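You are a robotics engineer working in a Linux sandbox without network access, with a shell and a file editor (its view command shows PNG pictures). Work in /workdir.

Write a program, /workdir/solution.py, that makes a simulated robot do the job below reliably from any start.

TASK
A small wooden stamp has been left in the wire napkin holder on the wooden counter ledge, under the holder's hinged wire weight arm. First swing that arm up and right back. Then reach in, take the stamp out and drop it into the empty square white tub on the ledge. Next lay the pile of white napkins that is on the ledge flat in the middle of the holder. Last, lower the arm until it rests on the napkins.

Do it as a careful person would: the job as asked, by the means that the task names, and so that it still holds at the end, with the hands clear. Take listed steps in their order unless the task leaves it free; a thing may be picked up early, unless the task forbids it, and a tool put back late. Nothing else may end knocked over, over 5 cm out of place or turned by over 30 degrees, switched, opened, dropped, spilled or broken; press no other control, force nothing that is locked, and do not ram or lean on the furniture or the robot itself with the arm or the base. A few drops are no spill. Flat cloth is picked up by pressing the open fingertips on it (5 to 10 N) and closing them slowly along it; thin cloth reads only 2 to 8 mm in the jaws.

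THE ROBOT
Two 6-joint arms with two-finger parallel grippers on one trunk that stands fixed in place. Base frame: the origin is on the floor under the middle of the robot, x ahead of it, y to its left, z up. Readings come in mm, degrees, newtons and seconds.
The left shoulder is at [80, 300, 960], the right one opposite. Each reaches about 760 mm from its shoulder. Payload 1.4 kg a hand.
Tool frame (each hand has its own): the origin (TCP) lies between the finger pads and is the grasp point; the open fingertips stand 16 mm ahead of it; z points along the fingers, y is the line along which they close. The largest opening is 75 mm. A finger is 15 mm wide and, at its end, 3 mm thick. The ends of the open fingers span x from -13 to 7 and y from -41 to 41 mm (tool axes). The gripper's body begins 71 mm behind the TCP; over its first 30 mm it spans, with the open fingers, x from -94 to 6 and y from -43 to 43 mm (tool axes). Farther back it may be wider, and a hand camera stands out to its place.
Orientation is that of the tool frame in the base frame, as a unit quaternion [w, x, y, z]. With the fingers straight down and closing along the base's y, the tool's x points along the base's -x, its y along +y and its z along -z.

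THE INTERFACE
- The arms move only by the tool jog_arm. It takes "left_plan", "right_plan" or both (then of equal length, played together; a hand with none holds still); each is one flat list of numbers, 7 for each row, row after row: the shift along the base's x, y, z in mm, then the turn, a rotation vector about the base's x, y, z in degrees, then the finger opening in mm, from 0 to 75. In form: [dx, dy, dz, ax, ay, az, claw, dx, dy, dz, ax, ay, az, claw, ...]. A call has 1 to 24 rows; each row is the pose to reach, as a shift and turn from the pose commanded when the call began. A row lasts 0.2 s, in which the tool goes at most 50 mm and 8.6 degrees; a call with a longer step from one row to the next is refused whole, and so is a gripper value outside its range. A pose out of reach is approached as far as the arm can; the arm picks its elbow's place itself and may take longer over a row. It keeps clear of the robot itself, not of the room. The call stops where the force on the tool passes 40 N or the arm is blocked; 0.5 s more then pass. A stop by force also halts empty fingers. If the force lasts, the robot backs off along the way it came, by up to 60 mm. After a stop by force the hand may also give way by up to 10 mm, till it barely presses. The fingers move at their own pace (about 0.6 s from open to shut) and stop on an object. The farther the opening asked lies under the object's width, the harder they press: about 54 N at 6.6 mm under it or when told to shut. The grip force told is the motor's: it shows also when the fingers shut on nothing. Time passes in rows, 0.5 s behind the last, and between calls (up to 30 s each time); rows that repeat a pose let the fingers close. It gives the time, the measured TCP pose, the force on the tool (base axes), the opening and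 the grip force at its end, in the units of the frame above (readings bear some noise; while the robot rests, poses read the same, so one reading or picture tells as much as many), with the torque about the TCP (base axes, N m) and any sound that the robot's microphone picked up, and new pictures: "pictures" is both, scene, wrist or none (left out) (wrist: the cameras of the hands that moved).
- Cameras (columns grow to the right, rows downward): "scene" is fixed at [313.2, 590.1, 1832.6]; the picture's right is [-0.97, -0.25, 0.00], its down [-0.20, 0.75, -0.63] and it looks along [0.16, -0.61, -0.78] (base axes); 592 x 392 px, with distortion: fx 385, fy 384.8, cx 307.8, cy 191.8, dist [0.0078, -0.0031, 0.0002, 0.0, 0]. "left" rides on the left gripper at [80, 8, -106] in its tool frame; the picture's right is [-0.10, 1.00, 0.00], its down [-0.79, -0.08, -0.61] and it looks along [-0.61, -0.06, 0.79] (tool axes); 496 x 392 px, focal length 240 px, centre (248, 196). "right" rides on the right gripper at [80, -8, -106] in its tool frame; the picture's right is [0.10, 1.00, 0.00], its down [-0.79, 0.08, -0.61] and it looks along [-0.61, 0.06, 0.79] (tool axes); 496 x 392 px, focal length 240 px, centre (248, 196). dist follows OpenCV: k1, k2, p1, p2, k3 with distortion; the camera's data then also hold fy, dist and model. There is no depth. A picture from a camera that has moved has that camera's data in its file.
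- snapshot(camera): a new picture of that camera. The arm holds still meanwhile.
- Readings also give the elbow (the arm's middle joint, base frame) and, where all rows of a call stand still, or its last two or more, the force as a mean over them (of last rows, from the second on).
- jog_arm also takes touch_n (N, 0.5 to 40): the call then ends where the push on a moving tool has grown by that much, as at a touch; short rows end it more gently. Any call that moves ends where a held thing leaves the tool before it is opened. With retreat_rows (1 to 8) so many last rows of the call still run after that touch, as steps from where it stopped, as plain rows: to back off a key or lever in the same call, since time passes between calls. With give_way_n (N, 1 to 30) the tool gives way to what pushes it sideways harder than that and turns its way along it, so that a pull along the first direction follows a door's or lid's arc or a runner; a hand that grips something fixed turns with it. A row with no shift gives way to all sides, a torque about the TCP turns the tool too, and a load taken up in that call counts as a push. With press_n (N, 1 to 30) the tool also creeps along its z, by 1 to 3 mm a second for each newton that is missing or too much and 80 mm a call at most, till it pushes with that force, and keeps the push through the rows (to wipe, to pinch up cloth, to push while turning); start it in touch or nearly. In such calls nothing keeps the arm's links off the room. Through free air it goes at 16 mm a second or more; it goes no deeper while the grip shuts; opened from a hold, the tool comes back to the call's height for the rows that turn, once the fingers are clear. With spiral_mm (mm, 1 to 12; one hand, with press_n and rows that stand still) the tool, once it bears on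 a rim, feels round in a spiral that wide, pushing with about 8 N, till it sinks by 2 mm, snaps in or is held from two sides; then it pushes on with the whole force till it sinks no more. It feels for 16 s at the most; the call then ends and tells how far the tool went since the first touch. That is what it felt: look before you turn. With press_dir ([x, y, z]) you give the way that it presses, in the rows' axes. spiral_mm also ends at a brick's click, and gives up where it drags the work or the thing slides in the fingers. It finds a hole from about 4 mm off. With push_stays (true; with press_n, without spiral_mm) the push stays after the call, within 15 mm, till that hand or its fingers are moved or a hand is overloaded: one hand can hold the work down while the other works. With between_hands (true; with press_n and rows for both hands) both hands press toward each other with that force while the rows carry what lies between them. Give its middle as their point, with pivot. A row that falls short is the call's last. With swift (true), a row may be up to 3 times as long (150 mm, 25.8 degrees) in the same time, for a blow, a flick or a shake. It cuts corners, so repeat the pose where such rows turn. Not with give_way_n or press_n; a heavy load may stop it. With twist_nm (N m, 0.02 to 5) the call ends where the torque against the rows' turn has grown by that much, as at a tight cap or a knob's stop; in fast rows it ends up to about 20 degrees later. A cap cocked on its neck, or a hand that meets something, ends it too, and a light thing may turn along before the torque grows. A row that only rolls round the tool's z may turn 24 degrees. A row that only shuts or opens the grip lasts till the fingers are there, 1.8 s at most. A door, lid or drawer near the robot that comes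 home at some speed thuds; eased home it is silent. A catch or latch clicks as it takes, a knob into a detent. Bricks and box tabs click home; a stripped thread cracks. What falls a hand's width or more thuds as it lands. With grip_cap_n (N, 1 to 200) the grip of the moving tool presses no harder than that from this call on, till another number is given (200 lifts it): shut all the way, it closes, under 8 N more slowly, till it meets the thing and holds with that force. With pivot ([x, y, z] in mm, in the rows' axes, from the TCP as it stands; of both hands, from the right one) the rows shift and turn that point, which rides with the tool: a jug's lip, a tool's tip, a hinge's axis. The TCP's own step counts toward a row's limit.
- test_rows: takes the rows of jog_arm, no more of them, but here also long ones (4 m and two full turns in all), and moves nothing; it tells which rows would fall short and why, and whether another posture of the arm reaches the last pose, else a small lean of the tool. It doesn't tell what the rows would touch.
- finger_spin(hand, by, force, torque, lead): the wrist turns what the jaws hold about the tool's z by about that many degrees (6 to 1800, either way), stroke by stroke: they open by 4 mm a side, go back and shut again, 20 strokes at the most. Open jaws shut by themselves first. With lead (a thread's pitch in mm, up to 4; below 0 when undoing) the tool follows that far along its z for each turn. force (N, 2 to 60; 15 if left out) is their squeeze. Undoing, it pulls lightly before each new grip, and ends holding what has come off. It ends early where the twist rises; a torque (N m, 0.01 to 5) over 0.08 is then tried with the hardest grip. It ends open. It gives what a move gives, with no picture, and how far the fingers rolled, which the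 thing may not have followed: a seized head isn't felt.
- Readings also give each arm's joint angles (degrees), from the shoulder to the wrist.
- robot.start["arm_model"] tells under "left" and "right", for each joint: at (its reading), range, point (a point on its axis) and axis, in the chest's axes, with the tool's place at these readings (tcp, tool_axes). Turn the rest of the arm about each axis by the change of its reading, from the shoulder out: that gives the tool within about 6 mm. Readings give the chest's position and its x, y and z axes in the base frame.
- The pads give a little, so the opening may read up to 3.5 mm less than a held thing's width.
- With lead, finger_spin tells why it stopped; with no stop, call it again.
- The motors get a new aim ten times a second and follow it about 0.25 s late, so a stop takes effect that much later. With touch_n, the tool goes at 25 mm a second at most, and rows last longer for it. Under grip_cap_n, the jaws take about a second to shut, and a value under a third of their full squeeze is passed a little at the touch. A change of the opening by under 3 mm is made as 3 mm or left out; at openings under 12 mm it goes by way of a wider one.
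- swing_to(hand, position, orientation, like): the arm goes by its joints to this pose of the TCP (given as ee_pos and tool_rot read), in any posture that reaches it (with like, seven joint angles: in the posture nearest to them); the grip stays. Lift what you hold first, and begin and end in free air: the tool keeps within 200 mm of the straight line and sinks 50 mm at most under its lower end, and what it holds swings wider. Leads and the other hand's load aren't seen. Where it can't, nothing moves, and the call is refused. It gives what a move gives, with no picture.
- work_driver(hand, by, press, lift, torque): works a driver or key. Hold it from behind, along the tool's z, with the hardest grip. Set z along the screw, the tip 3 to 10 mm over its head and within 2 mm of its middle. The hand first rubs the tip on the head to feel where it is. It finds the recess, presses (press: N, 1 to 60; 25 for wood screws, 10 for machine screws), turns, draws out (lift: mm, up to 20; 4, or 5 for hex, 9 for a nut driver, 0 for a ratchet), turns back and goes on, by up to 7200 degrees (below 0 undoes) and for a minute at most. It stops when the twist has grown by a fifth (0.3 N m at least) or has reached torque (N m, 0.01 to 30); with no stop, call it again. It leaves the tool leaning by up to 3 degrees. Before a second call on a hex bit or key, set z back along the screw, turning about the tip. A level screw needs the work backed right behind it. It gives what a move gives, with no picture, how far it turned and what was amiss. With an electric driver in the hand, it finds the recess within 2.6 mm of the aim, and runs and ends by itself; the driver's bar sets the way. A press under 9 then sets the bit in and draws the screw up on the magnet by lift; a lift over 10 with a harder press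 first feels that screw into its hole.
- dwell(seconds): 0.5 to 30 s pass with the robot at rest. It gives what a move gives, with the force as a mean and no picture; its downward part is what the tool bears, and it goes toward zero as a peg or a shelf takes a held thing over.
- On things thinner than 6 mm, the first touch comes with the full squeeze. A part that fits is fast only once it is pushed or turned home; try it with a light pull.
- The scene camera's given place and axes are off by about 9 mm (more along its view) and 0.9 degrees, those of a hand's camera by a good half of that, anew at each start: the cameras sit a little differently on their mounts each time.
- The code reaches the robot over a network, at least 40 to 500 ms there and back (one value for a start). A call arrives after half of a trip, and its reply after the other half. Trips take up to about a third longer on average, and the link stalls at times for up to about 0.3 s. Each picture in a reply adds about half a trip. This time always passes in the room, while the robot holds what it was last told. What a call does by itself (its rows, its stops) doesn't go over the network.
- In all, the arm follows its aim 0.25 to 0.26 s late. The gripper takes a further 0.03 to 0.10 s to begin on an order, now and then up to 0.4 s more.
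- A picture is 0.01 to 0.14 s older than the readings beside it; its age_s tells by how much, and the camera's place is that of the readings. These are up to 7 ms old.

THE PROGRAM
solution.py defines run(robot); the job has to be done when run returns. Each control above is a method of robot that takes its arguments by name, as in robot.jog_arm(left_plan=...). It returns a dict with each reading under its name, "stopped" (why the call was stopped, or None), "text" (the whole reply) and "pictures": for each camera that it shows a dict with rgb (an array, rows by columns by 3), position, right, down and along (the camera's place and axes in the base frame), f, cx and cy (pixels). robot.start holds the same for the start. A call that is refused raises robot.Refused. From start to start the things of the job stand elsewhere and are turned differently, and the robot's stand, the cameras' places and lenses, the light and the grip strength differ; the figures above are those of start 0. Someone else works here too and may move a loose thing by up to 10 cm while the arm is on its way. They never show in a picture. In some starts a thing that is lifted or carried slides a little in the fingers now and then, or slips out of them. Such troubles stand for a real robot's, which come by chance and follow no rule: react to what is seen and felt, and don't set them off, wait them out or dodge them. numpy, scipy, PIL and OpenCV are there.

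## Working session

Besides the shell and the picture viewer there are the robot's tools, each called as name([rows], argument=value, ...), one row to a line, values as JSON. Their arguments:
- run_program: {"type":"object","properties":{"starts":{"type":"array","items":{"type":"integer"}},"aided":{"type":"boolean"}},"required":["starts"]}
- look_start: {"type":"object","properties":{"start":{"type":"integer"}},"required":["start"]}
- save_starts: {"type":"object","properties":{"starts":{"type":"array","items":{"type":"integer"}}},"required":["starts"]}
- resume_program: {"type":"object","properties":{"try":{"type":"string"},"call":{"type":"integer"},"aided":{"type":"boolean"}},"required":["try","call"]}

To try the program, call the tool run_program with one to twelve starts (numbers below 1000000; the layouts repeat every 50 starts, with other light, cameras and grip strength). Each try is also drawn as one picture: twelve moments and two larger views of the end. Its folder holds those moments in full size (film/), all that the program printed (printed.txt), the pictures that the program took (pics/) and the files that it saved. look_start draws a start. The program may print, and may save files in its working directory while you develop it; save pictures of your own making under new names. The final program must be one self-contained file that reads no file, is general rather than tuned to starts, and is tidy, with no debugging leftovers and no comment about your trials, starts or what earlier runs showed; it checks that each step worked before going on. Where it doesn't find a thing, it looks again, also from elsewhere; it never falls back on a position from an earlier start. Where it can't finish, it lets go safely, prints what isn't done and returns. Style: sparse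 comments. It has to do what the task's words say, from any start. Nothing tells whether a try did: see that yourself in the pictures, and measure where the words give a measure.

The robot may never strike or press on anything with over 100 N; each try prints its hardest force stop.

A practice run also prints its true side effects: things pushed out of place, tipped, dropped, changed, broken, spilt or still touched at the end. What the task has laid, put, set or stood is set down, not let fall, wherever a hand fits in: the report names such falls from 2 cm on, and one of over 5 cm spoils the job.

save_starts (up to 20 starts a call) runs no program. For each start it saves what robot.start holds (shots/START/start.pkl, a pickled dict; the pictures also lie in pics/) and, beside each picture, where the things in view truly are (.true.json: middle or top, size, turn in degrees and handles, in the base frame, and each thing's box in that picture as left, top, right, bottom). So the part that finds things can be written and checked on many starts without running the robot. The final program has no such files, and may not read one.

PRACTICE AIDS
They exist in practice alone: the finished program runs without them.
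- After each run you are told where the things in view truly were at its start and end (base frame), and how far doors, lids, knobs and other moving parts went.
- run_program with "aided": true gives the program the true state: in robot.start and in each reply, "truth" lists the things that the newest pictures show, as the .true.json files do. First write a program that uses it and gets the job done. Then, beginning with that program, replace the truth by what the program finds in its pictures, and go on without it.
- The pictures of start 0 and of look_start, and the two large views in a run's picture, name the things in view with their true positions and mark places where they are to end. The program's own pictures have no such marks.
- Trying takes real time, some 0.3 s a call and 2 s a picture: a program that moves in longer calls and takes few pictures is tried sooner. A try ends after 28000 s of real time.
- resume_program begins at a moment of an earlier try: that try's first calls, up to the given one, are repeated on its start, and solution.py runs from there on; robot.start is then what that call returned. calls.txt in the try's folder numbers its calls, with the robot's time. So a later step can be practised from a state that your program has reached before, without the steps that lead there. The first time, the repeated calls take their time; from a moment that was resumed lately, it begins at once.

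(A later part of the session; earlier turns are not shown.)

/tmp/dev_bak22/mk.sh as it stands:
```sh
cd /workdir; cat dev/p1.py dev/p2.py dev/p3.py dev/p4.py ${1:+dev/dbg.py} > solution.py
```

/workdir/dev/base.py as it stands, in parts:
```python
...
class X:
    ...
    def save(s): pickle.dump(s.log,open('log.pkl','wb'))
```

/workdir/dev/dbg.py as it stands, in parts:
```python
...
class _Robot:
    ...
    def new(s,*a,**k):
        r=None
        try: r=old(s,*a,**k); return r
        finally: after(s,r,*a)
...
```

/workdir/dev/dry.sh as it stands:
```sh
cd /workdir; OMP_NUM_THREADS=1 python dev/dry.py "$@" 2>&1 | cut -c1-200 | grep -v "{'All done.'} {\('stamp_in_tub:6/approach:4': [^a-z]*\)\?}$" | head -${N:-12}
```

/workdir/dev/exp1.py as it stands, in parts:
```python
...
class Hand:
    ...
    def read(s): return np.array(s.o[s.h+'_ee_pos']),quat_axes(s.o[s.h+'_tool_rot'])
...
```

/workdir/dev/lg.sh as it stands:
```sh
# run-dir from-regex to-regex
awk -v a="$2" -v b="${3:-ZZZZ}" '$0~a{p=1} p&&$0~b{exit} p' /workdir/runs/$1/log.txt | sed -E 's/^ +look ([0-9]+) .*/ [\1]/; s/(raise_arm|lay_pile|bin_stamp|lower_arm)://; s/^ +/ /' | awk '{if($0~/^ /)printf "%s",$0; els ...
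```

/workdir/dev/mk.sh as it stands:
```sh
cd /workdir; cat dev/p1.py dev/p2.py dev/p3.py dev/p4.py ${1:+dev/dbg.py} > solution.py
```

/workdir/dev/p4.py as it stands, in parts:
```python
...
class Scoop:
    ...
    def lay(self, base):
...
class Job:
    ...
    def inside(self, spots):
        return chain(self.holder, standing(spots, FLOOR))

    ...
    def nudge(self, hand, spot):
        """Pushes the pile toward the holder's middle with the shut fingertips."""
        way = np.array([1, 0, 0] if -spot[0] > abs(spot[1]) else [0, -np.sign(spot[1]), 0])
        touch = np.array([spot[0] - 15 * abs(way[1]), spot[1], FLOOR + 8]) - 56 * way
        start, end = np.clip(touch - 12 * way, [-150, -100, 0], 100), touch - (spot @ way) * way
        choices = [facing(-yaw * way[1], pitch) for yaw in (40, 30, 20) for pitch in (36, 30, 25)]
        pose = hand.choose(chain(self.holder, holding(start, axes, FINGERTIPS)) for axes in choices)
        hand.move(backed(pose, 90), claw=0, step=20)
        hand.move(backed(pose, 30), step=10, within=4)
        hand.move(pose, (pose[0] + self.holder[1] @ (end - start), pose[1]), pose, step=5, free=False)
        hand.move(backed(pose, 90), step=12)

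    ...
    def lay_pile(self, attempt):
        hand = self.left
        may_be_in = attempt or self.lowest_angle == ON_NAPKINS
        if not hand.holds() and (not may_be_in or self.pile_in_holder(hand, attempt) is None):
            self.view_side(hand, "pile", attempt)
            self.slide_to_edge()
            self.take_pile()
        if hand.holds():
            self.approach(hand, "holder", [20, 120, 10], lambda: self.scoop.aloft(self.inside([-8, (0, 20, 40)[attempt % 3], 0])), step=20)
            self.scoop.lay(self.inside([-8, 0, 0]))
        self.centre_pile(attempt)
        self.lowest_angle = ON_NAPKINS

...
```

```bash
cd /workdir && cp /tmp/final_v1.py solution.py && python dev/sm.py 028 && for s in 233 225; do echo == $s; awk '/take_stamp:1[0-9]/{p=1} /view_side.*lay_pile/{p=0} p' runs/028_start$s/log.txt | sed -E 's/\/bin_stamp:[0-9]+//; s/ t0//g' | cut -c1-150; done; echo == 234; awk '/take_pile/{p=1} /lower_arm/{p=0} p' runs/028_start234/log.txt | sed -E 's/\/lay_pile:[0-9]+//; s/ t0//g' | cut -c1-140; sed -n 55,90p runs/027_start233/calls.txt | cut -c1-100
```

```text
225 a95.8 H(2 -1) | S-T(-10 -1 -12) T(-1 -4) | P-H(2 3 z22 y-1) | a-18.9 H(9 -3) P-H(2 2)
230 a96.8 H(-0 -2 y1) | S-T(-15 -4 -12) T(0 2) | P-H(-10 -6 z22 y-2) | a-18.9 H(9 -3 y1) P-H(-9 -5)
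233 a96.8 H(1 -0 y-1) | S-T(-14 -6 -12) T(-1 -5) | P-H(2 -4 z22 y-4) | a-18.9 H(6 -1) P-H(3 -4)
234 a97.1 H(0 0) | S-T(-8 -6 -12) T(-2 -3) | P-H(7 -2 z22 y-1) | a-18.9 H(4 1) P-H(6 0)
== 233
R bin_stamp:5/take_stamp:14 (-19.4 -37 56) p27 lag (-0.0 0.6 7.1) w28.1
      TRUE stamp (-14.3 -19.1 157) y-6 t9
R bin_stamp:5/take_stamp:15 (-3.5 -34 158) p17 lag (-0.4 0.3 -0.2) w28.1
      TRUE stamp (-67 -213 163) y-17 t17
R bin_stamp:6/drop_stamp:6/approach:4 (-56 -233 156) p43 lag (2.8 -1.2 -1.4) w28.1
   look 12 r bin_stamp:6/drop_stamp:6/approach:5
   fit tub (-9.3 -259 53) err (-0.7 -1.9 -0.2 -0.8 -0.8) q 0.75
      TRUE stamp (-8.4 -240 78) y-16 t15
R bin_stamp:6/drop_stamp:10 (2.2 -259 70) p40 lag (-0.8 -0.3 3.4) w28.1
      TRUE stamp (-9.4 -241 78) y-16 t16
R bin_stamp:6/drop_stamp:11 (0.7 -257 70) p41 lag (1.5 -1.5 0.3) w28.1
      TRUE stamp (-21 -249 38) y-15 tub (-6.6 -243 50) y52
R bin_stamp:6/drop_stamp:12 (2.7 -258 71) p40 lag (-0.5 -1.1 -0.7) w38.0
R bin_stamp:6/drop_stamp:13 (3.4 -259 155) p33 lag (0.5 0.2 -6.1) w38.0
R bin_stamp:7/stamp_in_tub:6/approach:4 (-35 -234 172) p46 lag (0.7 0.1 3.3) w75.0
   look 13 r bin_stamp:7/stamp_in_tub:6/approach:5
   fit tub (-6.2 -260 53) err (2.0 -1.8 0.6 -1.8 0.3) q 0.83
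   share 0.05
R lay_pile:4/view_side:2/park_all:5 (-299 -390 179) p48 lag (-1.0 -1.4 -1.0) w75.0
L lay_pile:4/view_side:3 (-139 260 177) p50 lag (-0.5 0.2 0.8) w74.5
   look 14 l lay_pile:4/view_side:5/locate:2
   fit pile (-7.4 297 32) err (6.4 -1.4 -1.5 -0.0 -1.2) q 0.92
   => (-7.4 297 32)
L lay_pile:5/slide_to_edge:8/approach:4 (-53 298 90) p58 lag (0.1 -0.9 0.2) w74.5
   look 15 l lay_pile:5/slide_to_edge:8/approach:5
   fit pile (-7.3 306 32) err (-0.4 -0.4 1.1 -0.0 0.8) q 0.95
   => (-7.3 306 32)
      TRUE pile (9.5 258 8.0) y32
L lay_pile:5/slide_to_edge:14/drag:16 (-6.1 304 41) p57 lag (0.0 0.3 -1.3) w69.5
      TRUE pile (9.5 257 7.0) y32
L lay_pile:5/slide_to_edge:14/drag:17 (-8.8 304 30) p58 lag (2.8 0.8 0.9) w69.5
   look 16 l lay_pile:5/slide_to_edge:14/drag:18
   fit pile (8.5 240 32) err (-0.5 4.0 1.0 0.5 0.1) q 0.93
      TRUE pile (9.5 258 7.0) y32
L lay_pile:5/slide_to_edge:14/drag:22 (-7.8 303 32) p57 lag (-1.0 0.9 -1.4) w69.5
      TRUE pile (9.5 258 8.0) y32
L lay_pile:5/slide_to_edge:14/drag:23 (-17.4 299 56) p57 lag (-0.7 0.3 2.5) w69.5
L lay_pile:5/slide_to_edge:8/approach:4 (-54 306 86) p59 lag (1.5 0.1 3.7) w74.5
   look 17 l lay_pile:5/slide_to_edge:8/approach:5
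   fit pile (8.6 237 33) err (0.7 0.7 0.4 0.9 0.1) q 1.03
   => (8.6 237 33)
L lay_pile:5/slide_to_edge:8/approach:4 (-37 237 90) p58 lag (0.6 0.6 -0.2) w74.5
   look 18 l lay_pile:5/slide_to_edge:8/approach:5
   fit pile (7.6 237 32) err (-1.6 -0.2 -0.2 -0.7 0.5) q 1.00
   => (7.6 237 32)
L lay_pile:5/slide_to_edge:14/drag:16 (9.6 235 42) p57 lag (-0.8 0.8 -2.6) w69.5
      TRUE pile (9.5 257 7.0) y32
L lay_pile:5/slide_to_edge:14/drag:17 (6.8 235 31) p57 lag (2.0 0.4 0.3) w69.5
   look 19 l lay_pile:5/slide_to_edge:14/drag:18
   fit pile (5.4 242 33) err (-2.2 1.7 0.1 -0.3 0.1) q 0.75
      TRUE pile (-49 311 7.0) y14
L lay_pile:5/slide_to_edge:14/drag:20 (-44 288 31) p57 lag (2.2 -3.2 0.0) w69.7
L lay_pile:5/slide_to_edge:14/drag:22 (-42 286 33) p57 lag (-1.4 1.9 -2.0) w69.5
      TRUE pile (-49 311 8.0) y14
L lay_pile:5/slide_to_edge:14/drag:23 (-49 289 62) p56 lag (-3.6 -0.2 -2.1) w69.5
L lay_pile:5/slide_to_edge:8/approach:4 (-87 285 86) p59 lag (2.2 0.7 4.1) w74.5
   look 20 l lay_pile:5/slide_to_edge:8/approach:5
   fit pile (-51 286 13.7) err (0.7 0.3 -0.6 0.4 -1.2) q 0.97
   => (-51 286 13.7)
L lay_pile:5/slide_to_edge:14/drag:16 (-49 286 39) p60 lag (0.5 0.1 0.1) w69.5
      TRUE pile (-49 311 7.0) y14
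L lay_pile:5/slide_to_edge:14/drag:17 (-53 285 32) p61 lag (4.5 1.3 -0.5) w69.5
   look 21 l lay_pile:5/slide_to_edge:14/drag:18
   fit pile (-50 290 14.7) err (-1.0 1.4 0.4 -0.3 0.5) q 0.73
      TRUE pile (-34 215 7.0) y-1
L lay_pile:5/slide_to_edge:14/drag:20 (-40 189 31) p60 lag (-2.6 5.7 1.2) w69.5
L lay_pile:5/slide_to_edge:14/drag:22 (-40 190 32) p59 lag (-0.6 -1.4 -1.6) w69.5
      TRUE pile (-34 215 8.0) y-1
L lay_pile:5/slide_to_edge:14/drag:23 (-49 193 57) p60 lag (-1.0 -1.7 2.5) w69.5
L lay_pile:5/slide_to_edge:8/approach:4 (-85 195 92) p58 lag (-0.4 -0.0 -2.0) w74.5
   look 22 l lay_pile:5/slide_to_edge:8/approach:5
   fit pile (-38 192 -1.5) err (-0.1 -0.3 0.2 -0.5 0.3) q 1.00
   => (-38 192 -1.5)
L lay_pile:5/slide_to_edge:16/drag:16 (-36 192 39) p60 lag (-0.4 0.2 0.9) w69.5
      TRUE pile (-34 214 7.0) y-1
L lay_pile:5/slide_to_edge:16/drag:17 (-39 191 31) p60 lag (2.3 0.7 0.2) w69.5
   look 23 l lay_pile:5/slide_to_edge:16/drag:18
   fit pile (-39 196 -1.6) err (-2.1 2.2 0.5 0.3 0.1) q 0.73
      TRUE pile (-58 241 7.0) y0
L lay_pile:5/slide_to_edge:16/drag:20 (-63 219 31) p60 lag (-1.6 0.9 0.3) w69.7
L lay_pile:5/slide_to_edge:16/drag:22 (-62 218 32) p59 lag (-0.9 0.9 -1.2) w69.5
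      TRUE pile (-58 241 8.0) y0
L lay_pile:5/slide_to_edge:16/drag:23 (-72 216 57) p59 lag (-0.0 1.5 2.0) w69.5
L lay_pile:5/slide_to_edge:8/approach:4 (-109 221 91) p58 lag (-0.2 -0.7 -1.0) w74.5
   look 24 l lay_pile:5/slide_to_edge:8/approach:5
   fit pile (-59 221 0.3) err (0.3 1.5 0.6 0.5 0.4) q 1.01
   => (-59 221 0.3)
L lay_pile:6/take_pile:7 (-138 220 79) p29 lag (-1.2 0.7 -3.3) w74.5
   look 25 l lay_pile:6/take_pile:8/locate:2
   fit pile (-60 219 0.3) err (-4.5 0.2 -0.3 -1.3 0.3) q 1.07
   => (-60 219 0.3)
L lay_pile:6/take_pile:11 (-130 218 15.8) p25 lag (0.1 1.0 0.2) w59.8
   look 26 l lay_pile:6/take_pile:11/pile_stays:1
   fit pile (-62 219 0.9) err (-6.4 2.0 0.6 0.2 0.7) q 1.01
L lay_pile:6/take_pile:11 (-92 219 14.6) p25 lag (1.4 0.0 1.4) w59.8
      TRUE pile (-56 241 17.0) y0 t11
L lay_pile:6/take_pile:11 (-94 220 46) p25 lag (1.8 -0.3 1.5) w59.8
      TRUE pile (-46 240 27) y0 t25
L lay_pile:6/take_pile:11 (-93 220 50) p25 lag (0.7 -0.8 -2.3) w12.7
      TRUE pile (-48 240 36) y-1 t26
L lay_pile:6/take_pile:11 (-95 218 60) p26 lag (2.5 1.1 2.7) w12.7
      TRUE pile (-1.6 241 124) y-1 t13
L lay_pile:6/take_pile:14 (-52 219 137) p12 lag (1.0 0.4 2.8) w12.7
      TRUE pile (1.1 0.9 125) y0 t12
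L lay_pile:8/approach:4 (-47 -19.0 139) p12 lag (-0.1 -1.1 1.2) w12.7
   look 27 l lay_pile:8/approach:5/locate:2
   fit holder (0.7 -21 0.0) err (-1.9 0.9 0.1 0.6 0.8) q 0.84
      TRUE pile (8.6 -6.6 62) y-2 t27
L lay_pile:9 (-37 -21 90) p28 lag (-0.4 0.4 1.5) w12.7
      TRUE pile (9.7 -5.6 43) y-2 t28
L lay_pile:9 (-36 -22 71) p28 lag (-0.9 0.9 3.2) w12.7
      TRUE pile (11.6 -6.8 43) y-2 t27
L lay_pile:9 (-35 -22 70) p27 lag (-2.2 1.2 -3.4) w12.7
      TRUE pile (7.6 -6.5 35) y-2 t16
L lay_pile:9 (-35 -22 68) p27 lag (-2.0 1.2 -2.1) w49.7
      TRUE pile (4.7 -4.3 28) y-4 t7
L lay_pile:9 (-41 -21 53) p28 lag (0.1 0.5 -0.7) w49.7
      TRUE pile (2.7 -4.2 22) y-4
L lay_pile:9 (-67 -22 54) p28 lag (-1.3 1.3 -1.2) w49.7
L lay_pile:9 (-128 8.2 153) p28 lag (-1.6 0.8 0.1) w49.7
L lay_pile:10/centre_pile:3/pile_in_holder:1 (-112 23 133) p48 lag (-1.8 0.6 2.0) w74.8
   look 28 l lay_pile:10/centre_pile:3/pile_in_holder:1
   fit holder (0.7 -17.1 -0.2) err (1.3 -2.2 -0.3 -1.9 -1.1) q 0.80
   find pile (0.2 -5.6 -3.1) q 0.89
L lower_arm:2/view_holder:4 (-113 27 135) p48 lag (-1.6 0.8 -0.1) w74.8
   look 29 l lower_arm:2/view_holder:5/locate:2
   fit holder (0.7 -16.6 -0.1) err (0.6 -0.6 -0.2 -0.1 -0.1) q 0.80
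L lower_arm:7/approach:4 (-82 -14.0 121) p32 lag (-0.1 1.3 -0.2) w59.6
   look 30 l lower_arm:7/approach:5/locate:2
   fit holder (1.9 -17.2 -0.7) err (-1.0 1.5 -0.5 0.4 0.5) q 0.75
L lower_arm:7/approach:4 (-65 -14.5 110) p32 lag (0.9 0.1 0.5) w44.6
   look 31 l lower_arm:7/approach:5/locate:2
   fit holder (2.6 -14.6 -0.5) err (-0.7 -0.6 -0.0 -0.1 -0.2) q 0.78
L lower_arm:8 (-18.3 -5.0 205) p5 lag (1.0 -0.8 -1.7) w44.6
L lower_arm:8 (40 -10.6 198) p5 lag (0.1 -0.2 0.3) w54.5
   look 32 l lower_arm:8
   fit_arm (0.1 1.2 -1.1) q 0.58
L lower_arm:8 (59 -11.8 196) p5 lag (-0.3 0.5 -0.9) w54.5
   look 33 l lower_arm:8
   fit_arm (0.4 -0.1 -0.0) q 0.62
L lower_arm:8 (61 -11.1 196) p5 lag (-0.1 -0.4 -0.4) w33.8
L lower_arm:8 (62 -11.4 195) p5 lag (0.4 -0.3 -0.0) w33.8
L lower_arm:8 (66 -12.5 194) p5 lag (-0.3 0.6 1.1) w33.8
L lower_arm:8 (69 -11.3 194) p5 lag (-0.3 -0.9 0.7) w33.8
L lower_arm:8 (72 -13.0 195) p5 lag (-0.8 0.5 -0.7) w33.8
L lower_arm:8 (75 -13.3 194) p5 lag (-0.1 0.6 0.3) w33.8
L lower_arm:8 (76 -12.5 194) p5 lag (1.4 -0.5 -0.3) w33.6
L lower_arm:8 (76 -12.6 194) p6 lag (4.2 -0.6 -0.4) w33.8
L lower_arm:8 (75 -13.4 195) p6 lag (0.7 0.8 -0.6) w33.6
      TRUE holder (0.9 -1.1 45) y-1 pile (3.7 -4.2 22) y-4
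L lower_arm:8 (75 -13.0 194) p6 lag (0.8 0.4 -0.5) w11.5
      TRUE arm 90.7
L lower_arm:8 (62 -14.1 195) p5 lag (-0.2 0.9 -1.2) w11.5
L lower_arm:8 (63 -13.7 195) p5 lag (-0.8 0.5 -0.7) w19.6
L lower_arm:8 (67 -13.4 193) p5 lag (-0.0 -0.3 -1.7) w19.6
L lower_arm:8 (66 -13.7 194) p5 lag (0.7 0.4 -0.4) w19.6
      TRUE arm 90.6 pile (3.7 -5.2 22) y-4
L lower_arm:8 (66 -13.2 194) p5 lag (0.5 -0.1 -0.5) w11.5
      TRUE arm -0.3 holder (5.9 -1.4 45) y0 pile (8.7 -5.6 22) y-3
      TRUE arm -9.3
L lower_arm:8 (-44 -14.3 61) p35 lag (-0.9 0.7 -0.2) w11.5
      TRUE arm -10.9
L lower_arm:8 (-43 -14.6 57) p35 lag (-0.7 1.0 -0.7) w11.5
      TRUE arm -12.2
L lower_arm:8 (-43 -14.4 55) p35 lag (-0.9 0.8 -0.6) w11.5
      TRUE arm -13.8
L lower_arm:8 (-42 -14.3 52) p34 lag (-1.1 0.6 -0.0) w11.5
      TRUE arm -14.4
L lower_arm:8 (-42 -14.2 50) p34 lag (-0.8 0.6 -1.0) w11.5
      TRUE arm -15.0
L lower_arm:8 (-42 -14.2 49) p34 lag (-0.4 0.6 -2.3) w11.5
      TRUE arm -15.7
L lower_arm:8 (-41 -14.3 48) p34 lag (-0.4 0.7 -3.1) w11.5
L lower_arm:8 (-41 -14.7 48) p34 lag (0.4 0.4 -0.2) w11.5
      TRUE arm -18.9
L lower_arm:8 (-41 -14.9 49) p34 lag (-0.3 0.6 -0.8) w34.5
L lower_arm:8 (-71 -11.1 70) p34 lag (-1.3 -0.7 0.3) w34.5
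L lower_arm:9/view_holder:4 (-111 31 134) p48 lag (-0.9 0.5 1.2) w74.5
   look 34 l lower_arm:9/view_holder:5/locate:2
   fit holder (6.2 -17.2 0.1) err (0.4 1.5 0.8 0.1 0.5) q 0.76
   fit_arm (-0.0 -1.6 -5.7) q 0.66
L check_pile:1/pile_in_holder:1/view_holder:4 (-108 27 135) p48 lag (-0.4 0.9 0.1) w74.5
   look 35 l check_pile:1/pile_in_holder:1/view_holder:5
   fit holder (6.0 -17.0 0.4) err (1.9 -1.6 0.0 -0.1 -0.2) q 0.78
   find pile (-0.6 -5.7 -2.7) q 0.80
L finish:7/park_all:5 (-267 208 185) p48 lag (1.0 0.1 -1.3) w74.5
== 225
R bin_stamp:5/take_stamp:14 (-17.9 -25 58) p43 lag (0.4 0.1 6.8) w28.1
      TRUE stamp (-12.9 -12.1 149) y5 t8
R bin_stamp:5/take_stamp:15 (-10.2 -23 149) p34 lag (0.6 0.3 6.3) w28.1
      TRUE stamp (-11.9 -12.2 156) y5 t9
R bin_stamp:5/take_stamp:15 (-9.6 -23 158) p33 lag (-0.0 -0.1 -2.2) w28.1
      TRUE stamp (-65 -299 163) y-5 t15
R bin_stamp:6/drop_stamp:6/approach:4 (-58 -314 154) p56 lag (-1.0 0.0 1.3) w28.1
   look 12 r bin_stamp:6/drop_stamp:6/approach:5
   fit tub (-14.8 -339 64) err (-1.9 2.1 2.8 -0.3 0.5) q 0.92
      TRUE stamp (-14.4 -327 57) y-7 t15
R bin_stamp:6/drop_stamp:10 (-10.1 -340 50) p56 lag (-0.5 0.4 0.8) w28.1
      TRUE stamp (-15.4 -327 57) y-7 t15
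R bin_stamp:6/drop_stamp:11 (-10.4 -340 50) p56 lag (0.3 0.5 -0.4) w28.1
      TRUE stamp (-26 -330 38) y8 tub (-15.6 -329 50) y65
R bin_stamp:6/drop_stamp:12 (-10.4 -340 50) p56 lag (0.3 0.5 -0.2) w38.1
R bin_stamp:6/drop_stamp:13 (-6.2 -338 149) p47 lag (-0.7 -0.8 -0.3) w38.1
R bin_stamp:7/stamp_in_tub:6/approach:4 (-40 -313 174) p55 lag (-0.0 -0.9 0.6) w75.0
   look 13 r bin_stamp:7/stamp_in_tub:6/approach:5
   fit tub (-14.0 -343 66) err (5.2 -1.6 1.6 1.4 1.6) q 0.87
   share 0.06
R lay_pile:4/view_side:2/park_all:5 (-248 -343 176) p49 lag (-1.5 0.5 -2.6) w75.0
L lay_pile:4/view_side:3 (-139 269 180) p50 lag (-0.9 -0.6 -1.7) w75.0
   look 14 l lay_pile:4/view_side:5/locate:2
   fit pile (-2.8 339 249) err (2.7 6.3 -3.9 3.1 -0.9) q 1.00
   => (-2.8 339 249)
L lay_pile:5/slide_to_edge:8/approach:4 (-46 340 92) p57 lag (-1.4 -0.8 -1.7) w75.0
   look 15 l lay_pile:5/slide_to_edge:8/approach:5
   fit pile (-2.6 348 340) err (-5.1 -1.2 1.8 -1.3 1.2) q 1.02
   => (-1.0 350 250)
L lay_pile:5/slide_to_edge:14/drag:16 (-1.2 351 37) p61 lag (2.1 0.1 2.7) w70.0
L lay_pile:5/slide_to_edge:14/drag:16 (1.6 351 40) p60 lag (-0.7 0.4 -0.7) w70.0
L lay_pile:5/slide_to_edge:14/drag:17 (-1.7 351 33) p60 lag (2.6 0.0 -1.9) w69.8
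   look 16 l lay_pile:5/slide_to_edge:14/drag:18
   fit pile (-8.6 351 249) err (-9.4 0.7 0.1 -1.2 0.6) q 0.76
      TRUE pile (-37 221 8.0) y-91
      TRUE pile (-38 215 8.0) y-91
L lay_pile:5/slide_to_edge:14/drag:20 (-41 196 32) p61 lag (-0.1 8.1 1.2) w69.8
      TRUE pile (-36 215 8.0) y-91
L lay_pile:5/slide_to_edge:14/drag:22 (-39 196 34) p60 lag (-2.0 -0.6 -2.0) w70.0
L lay_pile:5/slide_to_edge:14/drag:23 (-50 194 59) p60 lag (1.0 1.0 2.2) w70.0
L lay_pile:5/slide_to_edge:8/approach:4 (-87 204 89) p58 lag (1.5 -0.7 0.9) w75.0
   look 17 l lay_pile:5/slide_to_edge:8/approach:5
   fit pile (-39 191 359) err (-4.5 4.6 2.6 -1.1 0.5) q 1.07
   => (-39 191 359)
L lay_pile:5/slide_to_edge:16/drag:16 (-39 192 40) p60 lag (1.7 -0.5 -0.6) w70.0
L lay_pile:5/slide_to_edge:16/drag:17 (-39 192 36) p60 lag (2.1 -0.9 -4.1) w69.8
   look 18 l lay_pile:5/slide_to_edge:16/drag:18
   fit pile (-40 194 360) err (-0.6 0.9 -0.2 -0.1 -0.4) q 0.71
      TRUE pile (-58 252 8.0) y-90
L lay_pile:5/slide_to_edge:16/drag:20 (-61 231 37) p59 lag (-3.0 -1.9 -1.4) w69.8
      TRUE pile (-58 253 8.0) y-90
L lay_pile:5/slide_to_edge:16/drag:22 (-60 230 39) p59 lag (-0.8 1.8 -2.3) w70.0
L lay_pile:5/slide_to_edge:16/drag:23 (-71 229 65) p59 lag (0.2 -0.2 1.4) w70.0
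L lay_pile:5/slide_to_edge:8/approach:4 (-108 228 90) p58 lag (-1.2 0.6 -0.1) w75.0
   look 19 l lay_pile:5/slide_to_edge:8/approach:5
   fit pile (-61 229 360) err (0.6 -0.9 0.4 0.1 1.1) q 1.03
   => (-61 229 360)
L lay_pile:6/take_pile:7 (-140 228 77) p30 lag (-0.9 0.6 -1.6) w75.0
   look 20 l lay_pile:6/take_pile:8/locate:2
   fit pile (-60 236 631) err (9.8 -3.6 -0.0 5.8 -1.4) q 1.09
   => (-60 236 631)
L lay_pile:6/take_pile:11 (-130 235 15.3) p25 lag (-0.5 0.9 0.7) w61.3
   look 21 l lay_pile:6/take_pile:11/pile_stays:1
   fit pile (-63 237 631) err (-5.0 0.2 0.2 0.1 -0.9) q 0.94
L lay_pile:6/take_pile:11 (-91 236 17.4) p25 lag (-0.7 -0.3 -1.4) w61.3
      TRUE pile (-56 252 18.0) y-91 t11
L lay_pile:6/take_pile:11 (-94 236 49) p25 lag (0.9 -0.2 -1.6) w61.3
      TRUE pile (-47 253 28) y-90 t24
L lay_pile:6/take_pile:11 (-93 236 52) p25 lag (-0.1 0.3 -3.8) w12.9
      TRUE pile (-48 253 40) y-90 t25
L lay_pile:6/take_pile:11 (-94 237 63) p25 lag (0.9 -0.6 -0.3) w12.9
      TRUE pile (0.2 251 124) y-91 t12
L lay_pile:6/take_pile:14 (-51 235 139) p12 lag (-0.7 1.3 0.3) w12.9
      TRUE pile (2.3 4.9 130) y-92 t11
L lay_pile:8/approach:4 (-47 -11.3 139) p12 lag (-0.8 0.2 1.1) w12.9
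   look 22 l lay_pile:8/approach:5/locate:2
   fit holder (2.5 -16.1 0.2) err (3.1 2.9 1.7 -0.5 -0.9) q 0.84
      TRUE pile (3.1 1.8 69) y-90 t26
L lay_pile:9 (-36 -16.1 91) p28 lag (0.1 -0.1 -0.1) w12.9
      TRUE pile (3.2 2.8 52) y-90 t27
L lay_pile:9 (-36 -15.1 74) p28 lag (0.2 -1.1 0.0) w12.9
      TRUE pile (4.2 2.7 44) y-90 t27
L lay_pile:9 (-35 -15.7 67) p28 lag (-0.1 -0.5 -0.6) w12.9
      TRUE pile (0.1 2.0 37) y-90 t16
L lay_pile:9 (-35 -16.0 66) p28 lag (-0.2 -0.3 -0.1) w49.9
      TRUE pile (-0.8 3.1 31) y-90 t10
L lay_pile:9 (-38 -16.7 54) p28 lag (-0.8 0.4 -1.4) w49.9
      TRUE arm 95.8 pile (-8.8 2.6 22) y-91
L lay_pile:9 (-66 -17.5 52) p28 lag (-0.6 1.2 0.4) w49.9
L lay_pile:9 (-127 12.0 154) p28 lag (-0.7 1.4 -0.2) w49.9
L lay_pile:10/centre_pile:3/pile_in_holder:1 (-112 29 135) p48 lag (-1.0 -0.8 -0.2) w74.9
   look 23 l lay_pile:10/centre_pile:3/pile_in_holder:1
   fit holder (2.6 -24 0.2) err (-7.0 -5.6 2.1 -0.1 3.0) q 0.72
   find pile (-14.1 3.4 -91) q 0.87
L lay_pile:10/centre_pile:9/nudge:7 (-161 -22 85) p36 lag (-0.8 0.8 2.3) w25.0
L lay_pile:10/centre_pile:9/nudge:8 (-114 -21 54) p36 lag (1.2 -0.4 -2.0) w0.0
      TRUE pile (4.1 1.7 22) y-91
L lay_pile:10/centre_pile:9/nudge:9 (-89 -21 35) p36 lag (0.2 0.2 0.1) w0.0
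L lay_pile:10/centre_pile:9/nudge:10 (-162 -22 88) p36 lag (-0.1 0.4 0.2) w0.0
L lay_pile:10/centre_pile:3/pile_in_holder:1 (-113 21 136) p48 lag (0.2 -0.8 -0.7) w74.7
   look 24 l lay_pile:10/centre_pile:3/pile_in_holder:1
   fit holder (3.5 -26 0.2) err (-1.0 3.0 0.0 0.8 0.5) q 0.74
   find pile (-1.5 4.1 -91) q 0.84
L lower_arm:2/view_holder:4 (-112 18.3 137) p48 lag (0.4 0.4 -1.5) w74.7
   look 25 l lower_arm:2/view_holder:5/locate:2
   fit holder (3.1 -26 -0.2) err (0.5 -2.7 -0.1 -0.4 -0.0) q 0.75
L lower_arm:7/approach:4 (-80 -26 123) p32 lag (-0.2 0.7 -2.0) w60.0
   look 26 l lower_arm:7/approach:5/locate:2
   fit holder (3.1 -24 -0.2) err (0.8 0.1 1.1 -0.9 -0.0) q 0.73
L lower_arm:7/approach:4 (-62 -25 112) p32 lag (-0.8 1.0 -1.3) w45.1
   look 27 l lower_arm:7/approach:5/locate:2
   fit holder (3.8 -21 -0.4) err (-1.1 -0.5 -0.1 0.4 -0.3) q 0.77
L lower_arm:8 (-20 -23 214) p10 lag (0.8 0.8 -1.6) w45.1
L lower_arm:8 (38 -22 203) p10 lag (0.0 -0.2 -0.5) w55.1
   look 28 l lower_arm:8
   fit_arm (0.1 6.7 4.1) q 0.70
L lower_arm:8 (55 -15.9 204) p10 lag (0.1 0.8 -0.7) w55.1
   look 29 l lower_arm:8
   fit_arm (-0.1 -0.1 -0.7) q 0.53
L lower_arm:8 (57 -15.4 203) p10 lag (0.2 0.1 -0.2) w35.1
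L lower_arm:8 (59 -14.8 203) p10 lag (0.6 -0.5 -0.9) w35.1
L lower_arm:8 (62 -16.0 202) p10 lag (0.2 0.7 0.2) w35.1
L lower_arm:8 (64 -14.6 201) p10 lag (0.9 -0.6 0.7) w35.1
L lower_arm:8 (67 -14.1 199) p10 lag (1.5 -1.1 2.2) w35.1
L lower_arm:8 (70 -15.5 200) p10 lag (1.0 0.2 0.2) w35.1
L lower_arm:8 (73 -15.0 200) p10 lag (1.0 -0.2 -0.4) w35.1
L lower_arm:8 (73 -15.0 200) p11 lag (3.7 -0.3 -0.6) w35.1
L lower_arm:8 (73 -15.1 201) p11 lag (0.3 0.2 -1.4) w35.1
      TRUE arm 95.7
L lower_arm:8 (73 -14.4 200) p11 lag (0.5 -0.5 -0.5) w11.8
      TRUE arm 90.1
L lower_arm:8 (60 -16.2 201) p9 lag (-0.4 1.1 -1.7) w11.8
L lower_arm:8 (60 -16.4 201) p10 lag (-0.3 1.3 -1.5) w19.8
L lower_arm:8 (64 -15.6 199) p10 lag (0.2 0.5 -1.8) w19.8
L lower_arm:8 (63 -15.4 199) p10 lag (0.6 -0.1 -0.6) w19.8
      TRUE arm 89.7 holder (2.9 -2.2 46) y-1 pile (4.1 1.7 22) y-92
L lower_arm:8 (63 -15.3 199) p10 lag (0.7 -0.2 -0.5) w11.6
      TRUE arm -1.1 holder (6.9 -1.5 46) y-1 pile (8.2 2.4 22) y-92
      TRUE arm -9.9
L lower_arm:8 (-43 -19.6 59) p35 lag (-0.5 -1.1 1.7) w11.6
      TRUE arm -10.6
L lower_arm:8 (-43 -19.7 57) p35 lag (-0.2 -1.1 -0.5) w11.6
      TRUE arm -11.5
L lower_arm:8 (-42 -19.7 55) p35 lag (-0.1 -1.1 -1.0) w11.6
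      TRUE arm -13.6 holder (5.9 -1.4 46) y-1
L lower_arm:8 (-42 -20 51) p35 lag (0.2 -0.7 0.7) w11.6
      TRUE arm -14.4 pile (8.1 1.4 22) y-92
L lower_arm:8 (-42 -20 49) p35 lag (0.3 -0.7 0.1) w11.6
      TRUE arm -15.8
L lower_arm:8 (-41 -20 47) p35 lag (0.3 -0.6 0.5) w11.6
      TRUE arm -16.3 pile (8.1 1.4 22) y-91
L lower_arm:8 (-41 -20 45) p35 lag (0.3 -0.6 -0.6) w11.6
      TRUE arm -16.4 holder (6.9 -1.5 46) y0 pile (9.1 1.4 22) y-91
L lower_arm:8 (-40 -21 45) p35 lag (0.1 -0.3 -2.7) w11.6
      TRUE arm -16.5 holder (8.8 -2.6 46) y0 pile (10.0 0.3 22) y-91
L lower_arm:8 (-38 -21 45) p34 lag (-0.6 0.3 -4.8) w11.6
L lower_arm:8 (-38 -22 46) p34 lag (0.1 0.4 -1.1) w11.6
      TRUE arm -18.9 pile (11.0 -0.8 22) y-91
L lower_arm:8 (-38 -22 46) p34 lag (-0.1 0.6 -1.4) w34.5
L lower_arm:8 (-69 -22 65) p35 lag (-0.4 -0.2 2.8) w34.5
L lower_arm:9/view_holder:4 (-111 25 136) p48 lag (0.3 0.2 -1.4) w74.5
   look 30 l lower_arm:9/view_holder:5/locate:2
   fit holder (8.1 -27 -0.0) err (-0.1 -2.2 -1.1 0.0 0.2) q 0.74
   fit_arm (-0.0 -0.9 -3.0) q 0.78
L check_pile:1/pile_in_holder:1/view_holder:4 (-107 17.6 135) p48 lag (0.3 0.6 -0.2) w74.5
   look 31 l check_pile:1/pile_in_holder:1/view_holder:5
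   fit holder (9.1 -29 -0.1) err (1.3 3.3 0.2 0.8 0.4) q 0.72
   find pile (-0.9 3.0 -91) q 0.79
L finish:7/park_all:5 (-214 258 175) p52 lag (1.1 -0.2 0.2) w74.5
== 234
L lay_pile:6/take_pile:7 (-137 220 77) p30 lag (-1.0 -0.1 -1.1) w74.5
   look 23 l lay_pile:6/take_pile:8/locate:2
   fit pile (-57 221 270) err (-0.1 -2.4 -1.1 -1.9 -2.5) q 1.07
   => (-57 221 270)
L lay_pile:6/take_pile:11 (-127 221 16.7) p25 lag (-0.3 -0.4 -0.7) w59.8
   look 24 l lay_pile:6/take_pile:11/pile_stays:1
   fit pile (-61 221 271) err (-3.8 0.1 0.1 0.2 -0.0) q 0.99
L lay_pile:6/take_pile:11 (-88 221 16.5) p25 lag (0.0 0.1 -0.5) w59.8
      TRUE pile (-54 238 19.0) y-90 t12
L lay_pile:6/take_pile:11 (-90 221 49) p25 lag (0.6 0.2 -1.5) w59.8
      TRUE pile (-46 238 29) y-90 t25
L lay_pile:6/take_pile:11 (-91 221 51) p25 lag (0.9 -0.4 -2.9) w13.0
      TRUE pile (-46 237 40) y-90 t26
L lay_pile:6/take_pile:11 (-90 221 62) p26 lag (0.6 -0.3 0.9) w13.0
      TRUE pile (-1.6 238 126) y-90 t13
L lay_pile:6/take_pile:14 (-51 221 139) p13 lag (-0.5 0.5 0.5) w13.0
      TRUE pile (1.0 -0.1 126) y-91 t12
L lay_pile:8/approach:4 (-49 -16.1 138) p12 lag (-0.3 0.3 2.0) w13.0
   look 25 l lay_pile:8/approach:5/locate:2
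   fit holder (0.2 -18.2 -0.3) err (4.9 -0.3 0.6 -0.0 0.0) q 1.00
      TRUE pile (-0.5 -5.0 65) y-91 t28
L lay_pile:9 (-38 -20 89) p28 lag (0.3 2.0 1.8) w13.0
      TRUE pile (-1.3 -2.9 47) y-90 t28
L lay_pile:9 (-38 -18.3 72) p28 lag (0.6 0.3 2.6) w13.0
      TRUE pile (0.6 -4.1 45) y-90 t28
L lay_pile:9 (-37 -19.4 69) p28 lag (-0.7 1.4 -3.0) w13.0
      TRUE pile (-3.4 -3.7 36) y-91 t15
L lay_pile:9 (-38 -19.1 65) p28 lag (0.0 1.2 0.9) w50.0
      TRUE pile (-5.2 -1.5 29) y-92 t7
L lay_pile:9 (-42 -18.2 51) p28 lag (0.7 0.2 1.6) w50.0
      TRUE pile (-9.3 -2.0 22) y-93
L lay_pile:9 (-69 -17.3 52) p28 lag (-0.4 -0.5 0.5) w50.0
L lay_pile:9 (-131 11.7 155) p28 lag (0.6 0.8 -0.9) w50.0
L lay_pile:10/centre_pile:3/pile_in_holder:1 (-113 27 135) p48 lag (-1.0 0.4 -0.0) w74.9
   look 26 l lay_pile:10/centre_pile:3/pile_in_holder:1
   fit holder (0.6 -16.1 -0.1) err (-7.7 0.7 0.7 2.4 0.5) q 0.87
   find pile (-12.1 -1.6 -93) q 0.93
L lay_pile:10/centre_pile:9/nudge:7 (-160 -18.4 84) p36 lag (-1.4 0.9 3.3) w15.1
L lay_pile:10/centre_pile:9/nudge:8 (-115 -15.6 50) p36 lag (2.0 -2.0 2.4) w0.0
      TRUE pile (6.9 -1.7 22) y-91
L lay_pile:10/centre_pile:9/nudge:9 (-89 -17.9 36) p36 lag (-0.0 0.3 -0.8) w0.0
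L lay_pile:10/centre_pile:9/nudge:10 (-161 -18.7 87) p36 lag (-0.0 1.2 0.8) w0.0
L lay_pile:10/centre_pile:3/pile_in_holder:1 (-114 29 136) p48 lag (-0.8 -0.2 -0.8) w74.9
   look 27 l lay_pile:10/centre_pile:3/pile_in_holder:1
   fit holder (0.2 -16.3 -0.2) err (-0.9 -0.8 -0.2 -0.6 0.0) q 0.86
   find pile (3.6 -2.4 -92) q 0.87
55 112.5 s jog_arm
56 112.7 s snapshot
57 115.6 s jog_arm
58 115.8 s snapshot
59 121.5 s jog_arm
60 122.4 s jog_arm
61 124.5 s jog_arm
62 127.3 s jog_arm
63 132.3 s jog_arm
64 132.4 s snapshot
65 138.5 s jog_arm
66 141.0 s jog_arm
67 141.1 s snapshot
68 144.5 s jog_arm
69 144.7 s snapshot
70 148.6 s jog_arm
71 150.5 s jog_arm
72 150.7 s snapshot
73 156.8 s jog_arm
74 157.7 s jog_arm
75 158.7 s jog_arm
76 161.2 s jog_arm
77 163.3 s jog_arm
78 163.5 s snapshot
79 167.3 s jog_arm
80 169.2 s jog_arm
81 169.3 s snapshot
82 173.2 s jog_arm
83 174.1 s jog_arm
84 176.6 s jog_arm
85 178.5 s jog_arm
86 178.7 s snapshot
87 184.4 s jog_arm
88 184.6 s snapshot
89 188.2 s jog_arm
90 189.9 s jog_arm
```

```bash
cd /workdir && cat > dev/mo.py <<'E'
import sys
from PIL import Image, ImageDraw
d=sys.argv[1]; files=[f'/workdir/runs/{d}/pics/{n}.png' for n in sys.argv[2:]]
ims=[Image.open(f).convert('RGB').rotate(180) for f in files]; cols=min(3,len(ims)) if len(ims)!=4 else 2
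w,h=ims[0].size; o=Image.new('RGB',(w*cols,h*((len(ims)+cols-1)//cols)))
for k,(i,f) in enumerate(zip(ims,files)):
    ImageDraw.Draw(i).text((5,5),f.split('/')[-1],fill=(255,255,0)); o.paste(i,(w*(k%cols),h*(k//cols)))
o.save('/tmp/mo.png')
E
python dev/mo.py 027_start234 109_left 120_left 127_left 131_right 138_right 187_left
```

```text
(no output)
```

View /tmp/mo.png

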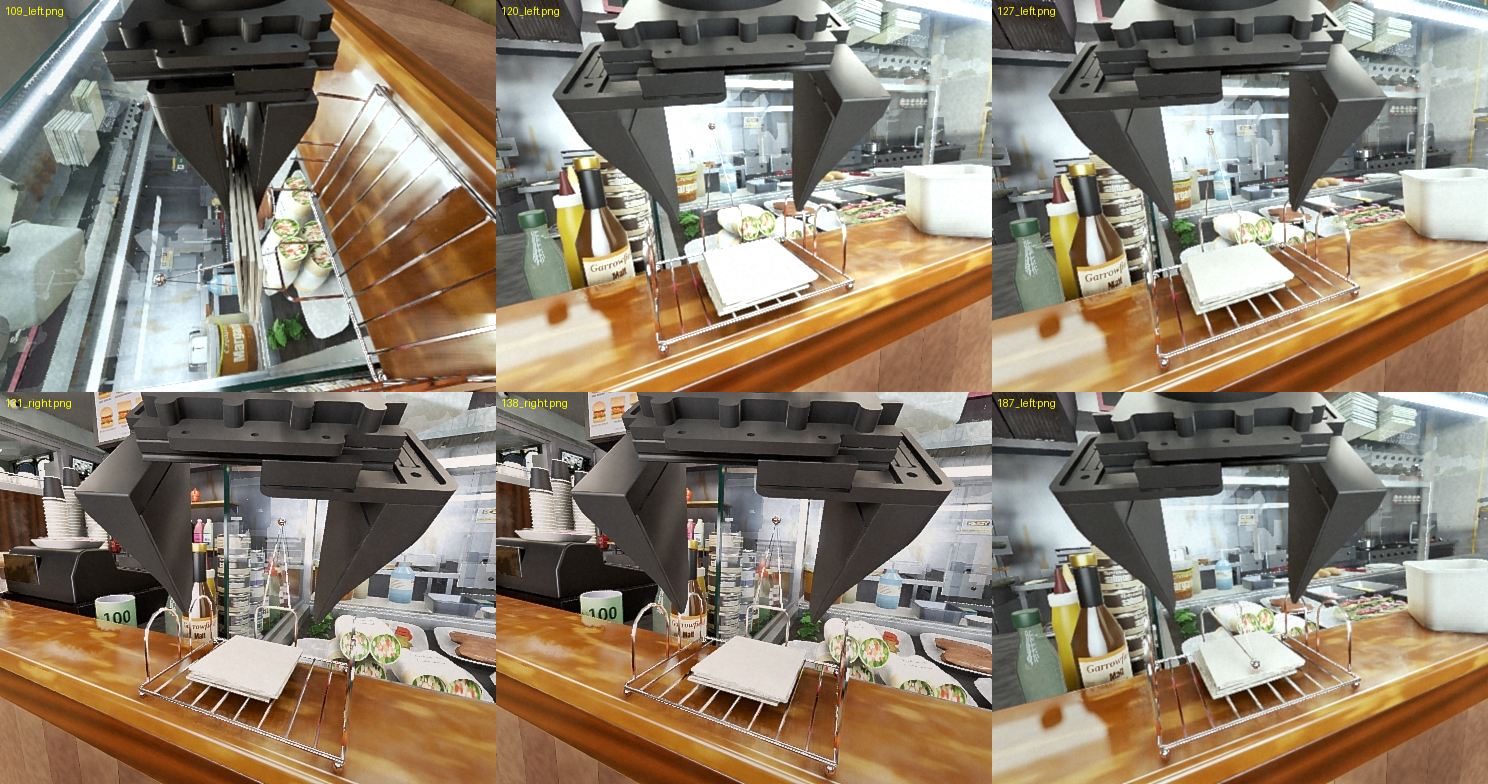

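```bash
cd /workdir && python - <<'E'
p='dev/p4.py'; s=open(p).read()
for a,b in [("FLOOR + 8]) - 56 * way","FLOOR + 8]) - way * [60, 56, 0]"),
            ("self.scoop.lay(self.inside([-8, 0, 0]))","self.scoop.lay(self.inside([-6, 3, 0]))")]:
    assert s.count(a)==1; s=s.replace(a,b)
open(p,'w').write(s)
E
sh dev/mk.sh && sh dev/dry.sh; diff /tmp/final_v1.py solution.py; cp solution.py /tmp/final_v2.py
```

```text
1019c1019
<         touch = np.array([spot[0] - 15 * abs(way[1]), spot[1], FLOOR + 8]) - 56 * way
---
>         touch = np.array([spot[0] - 15 * abs(way[1]), spot[1], FLOOR + 8]) - way * [60, 56, 0]
1051c1051
<             self.scoop.lay(self.inside([-8, 0, 0]))
---
>             self.scoop.lay(self.inside([-6, 3, 0]))
```

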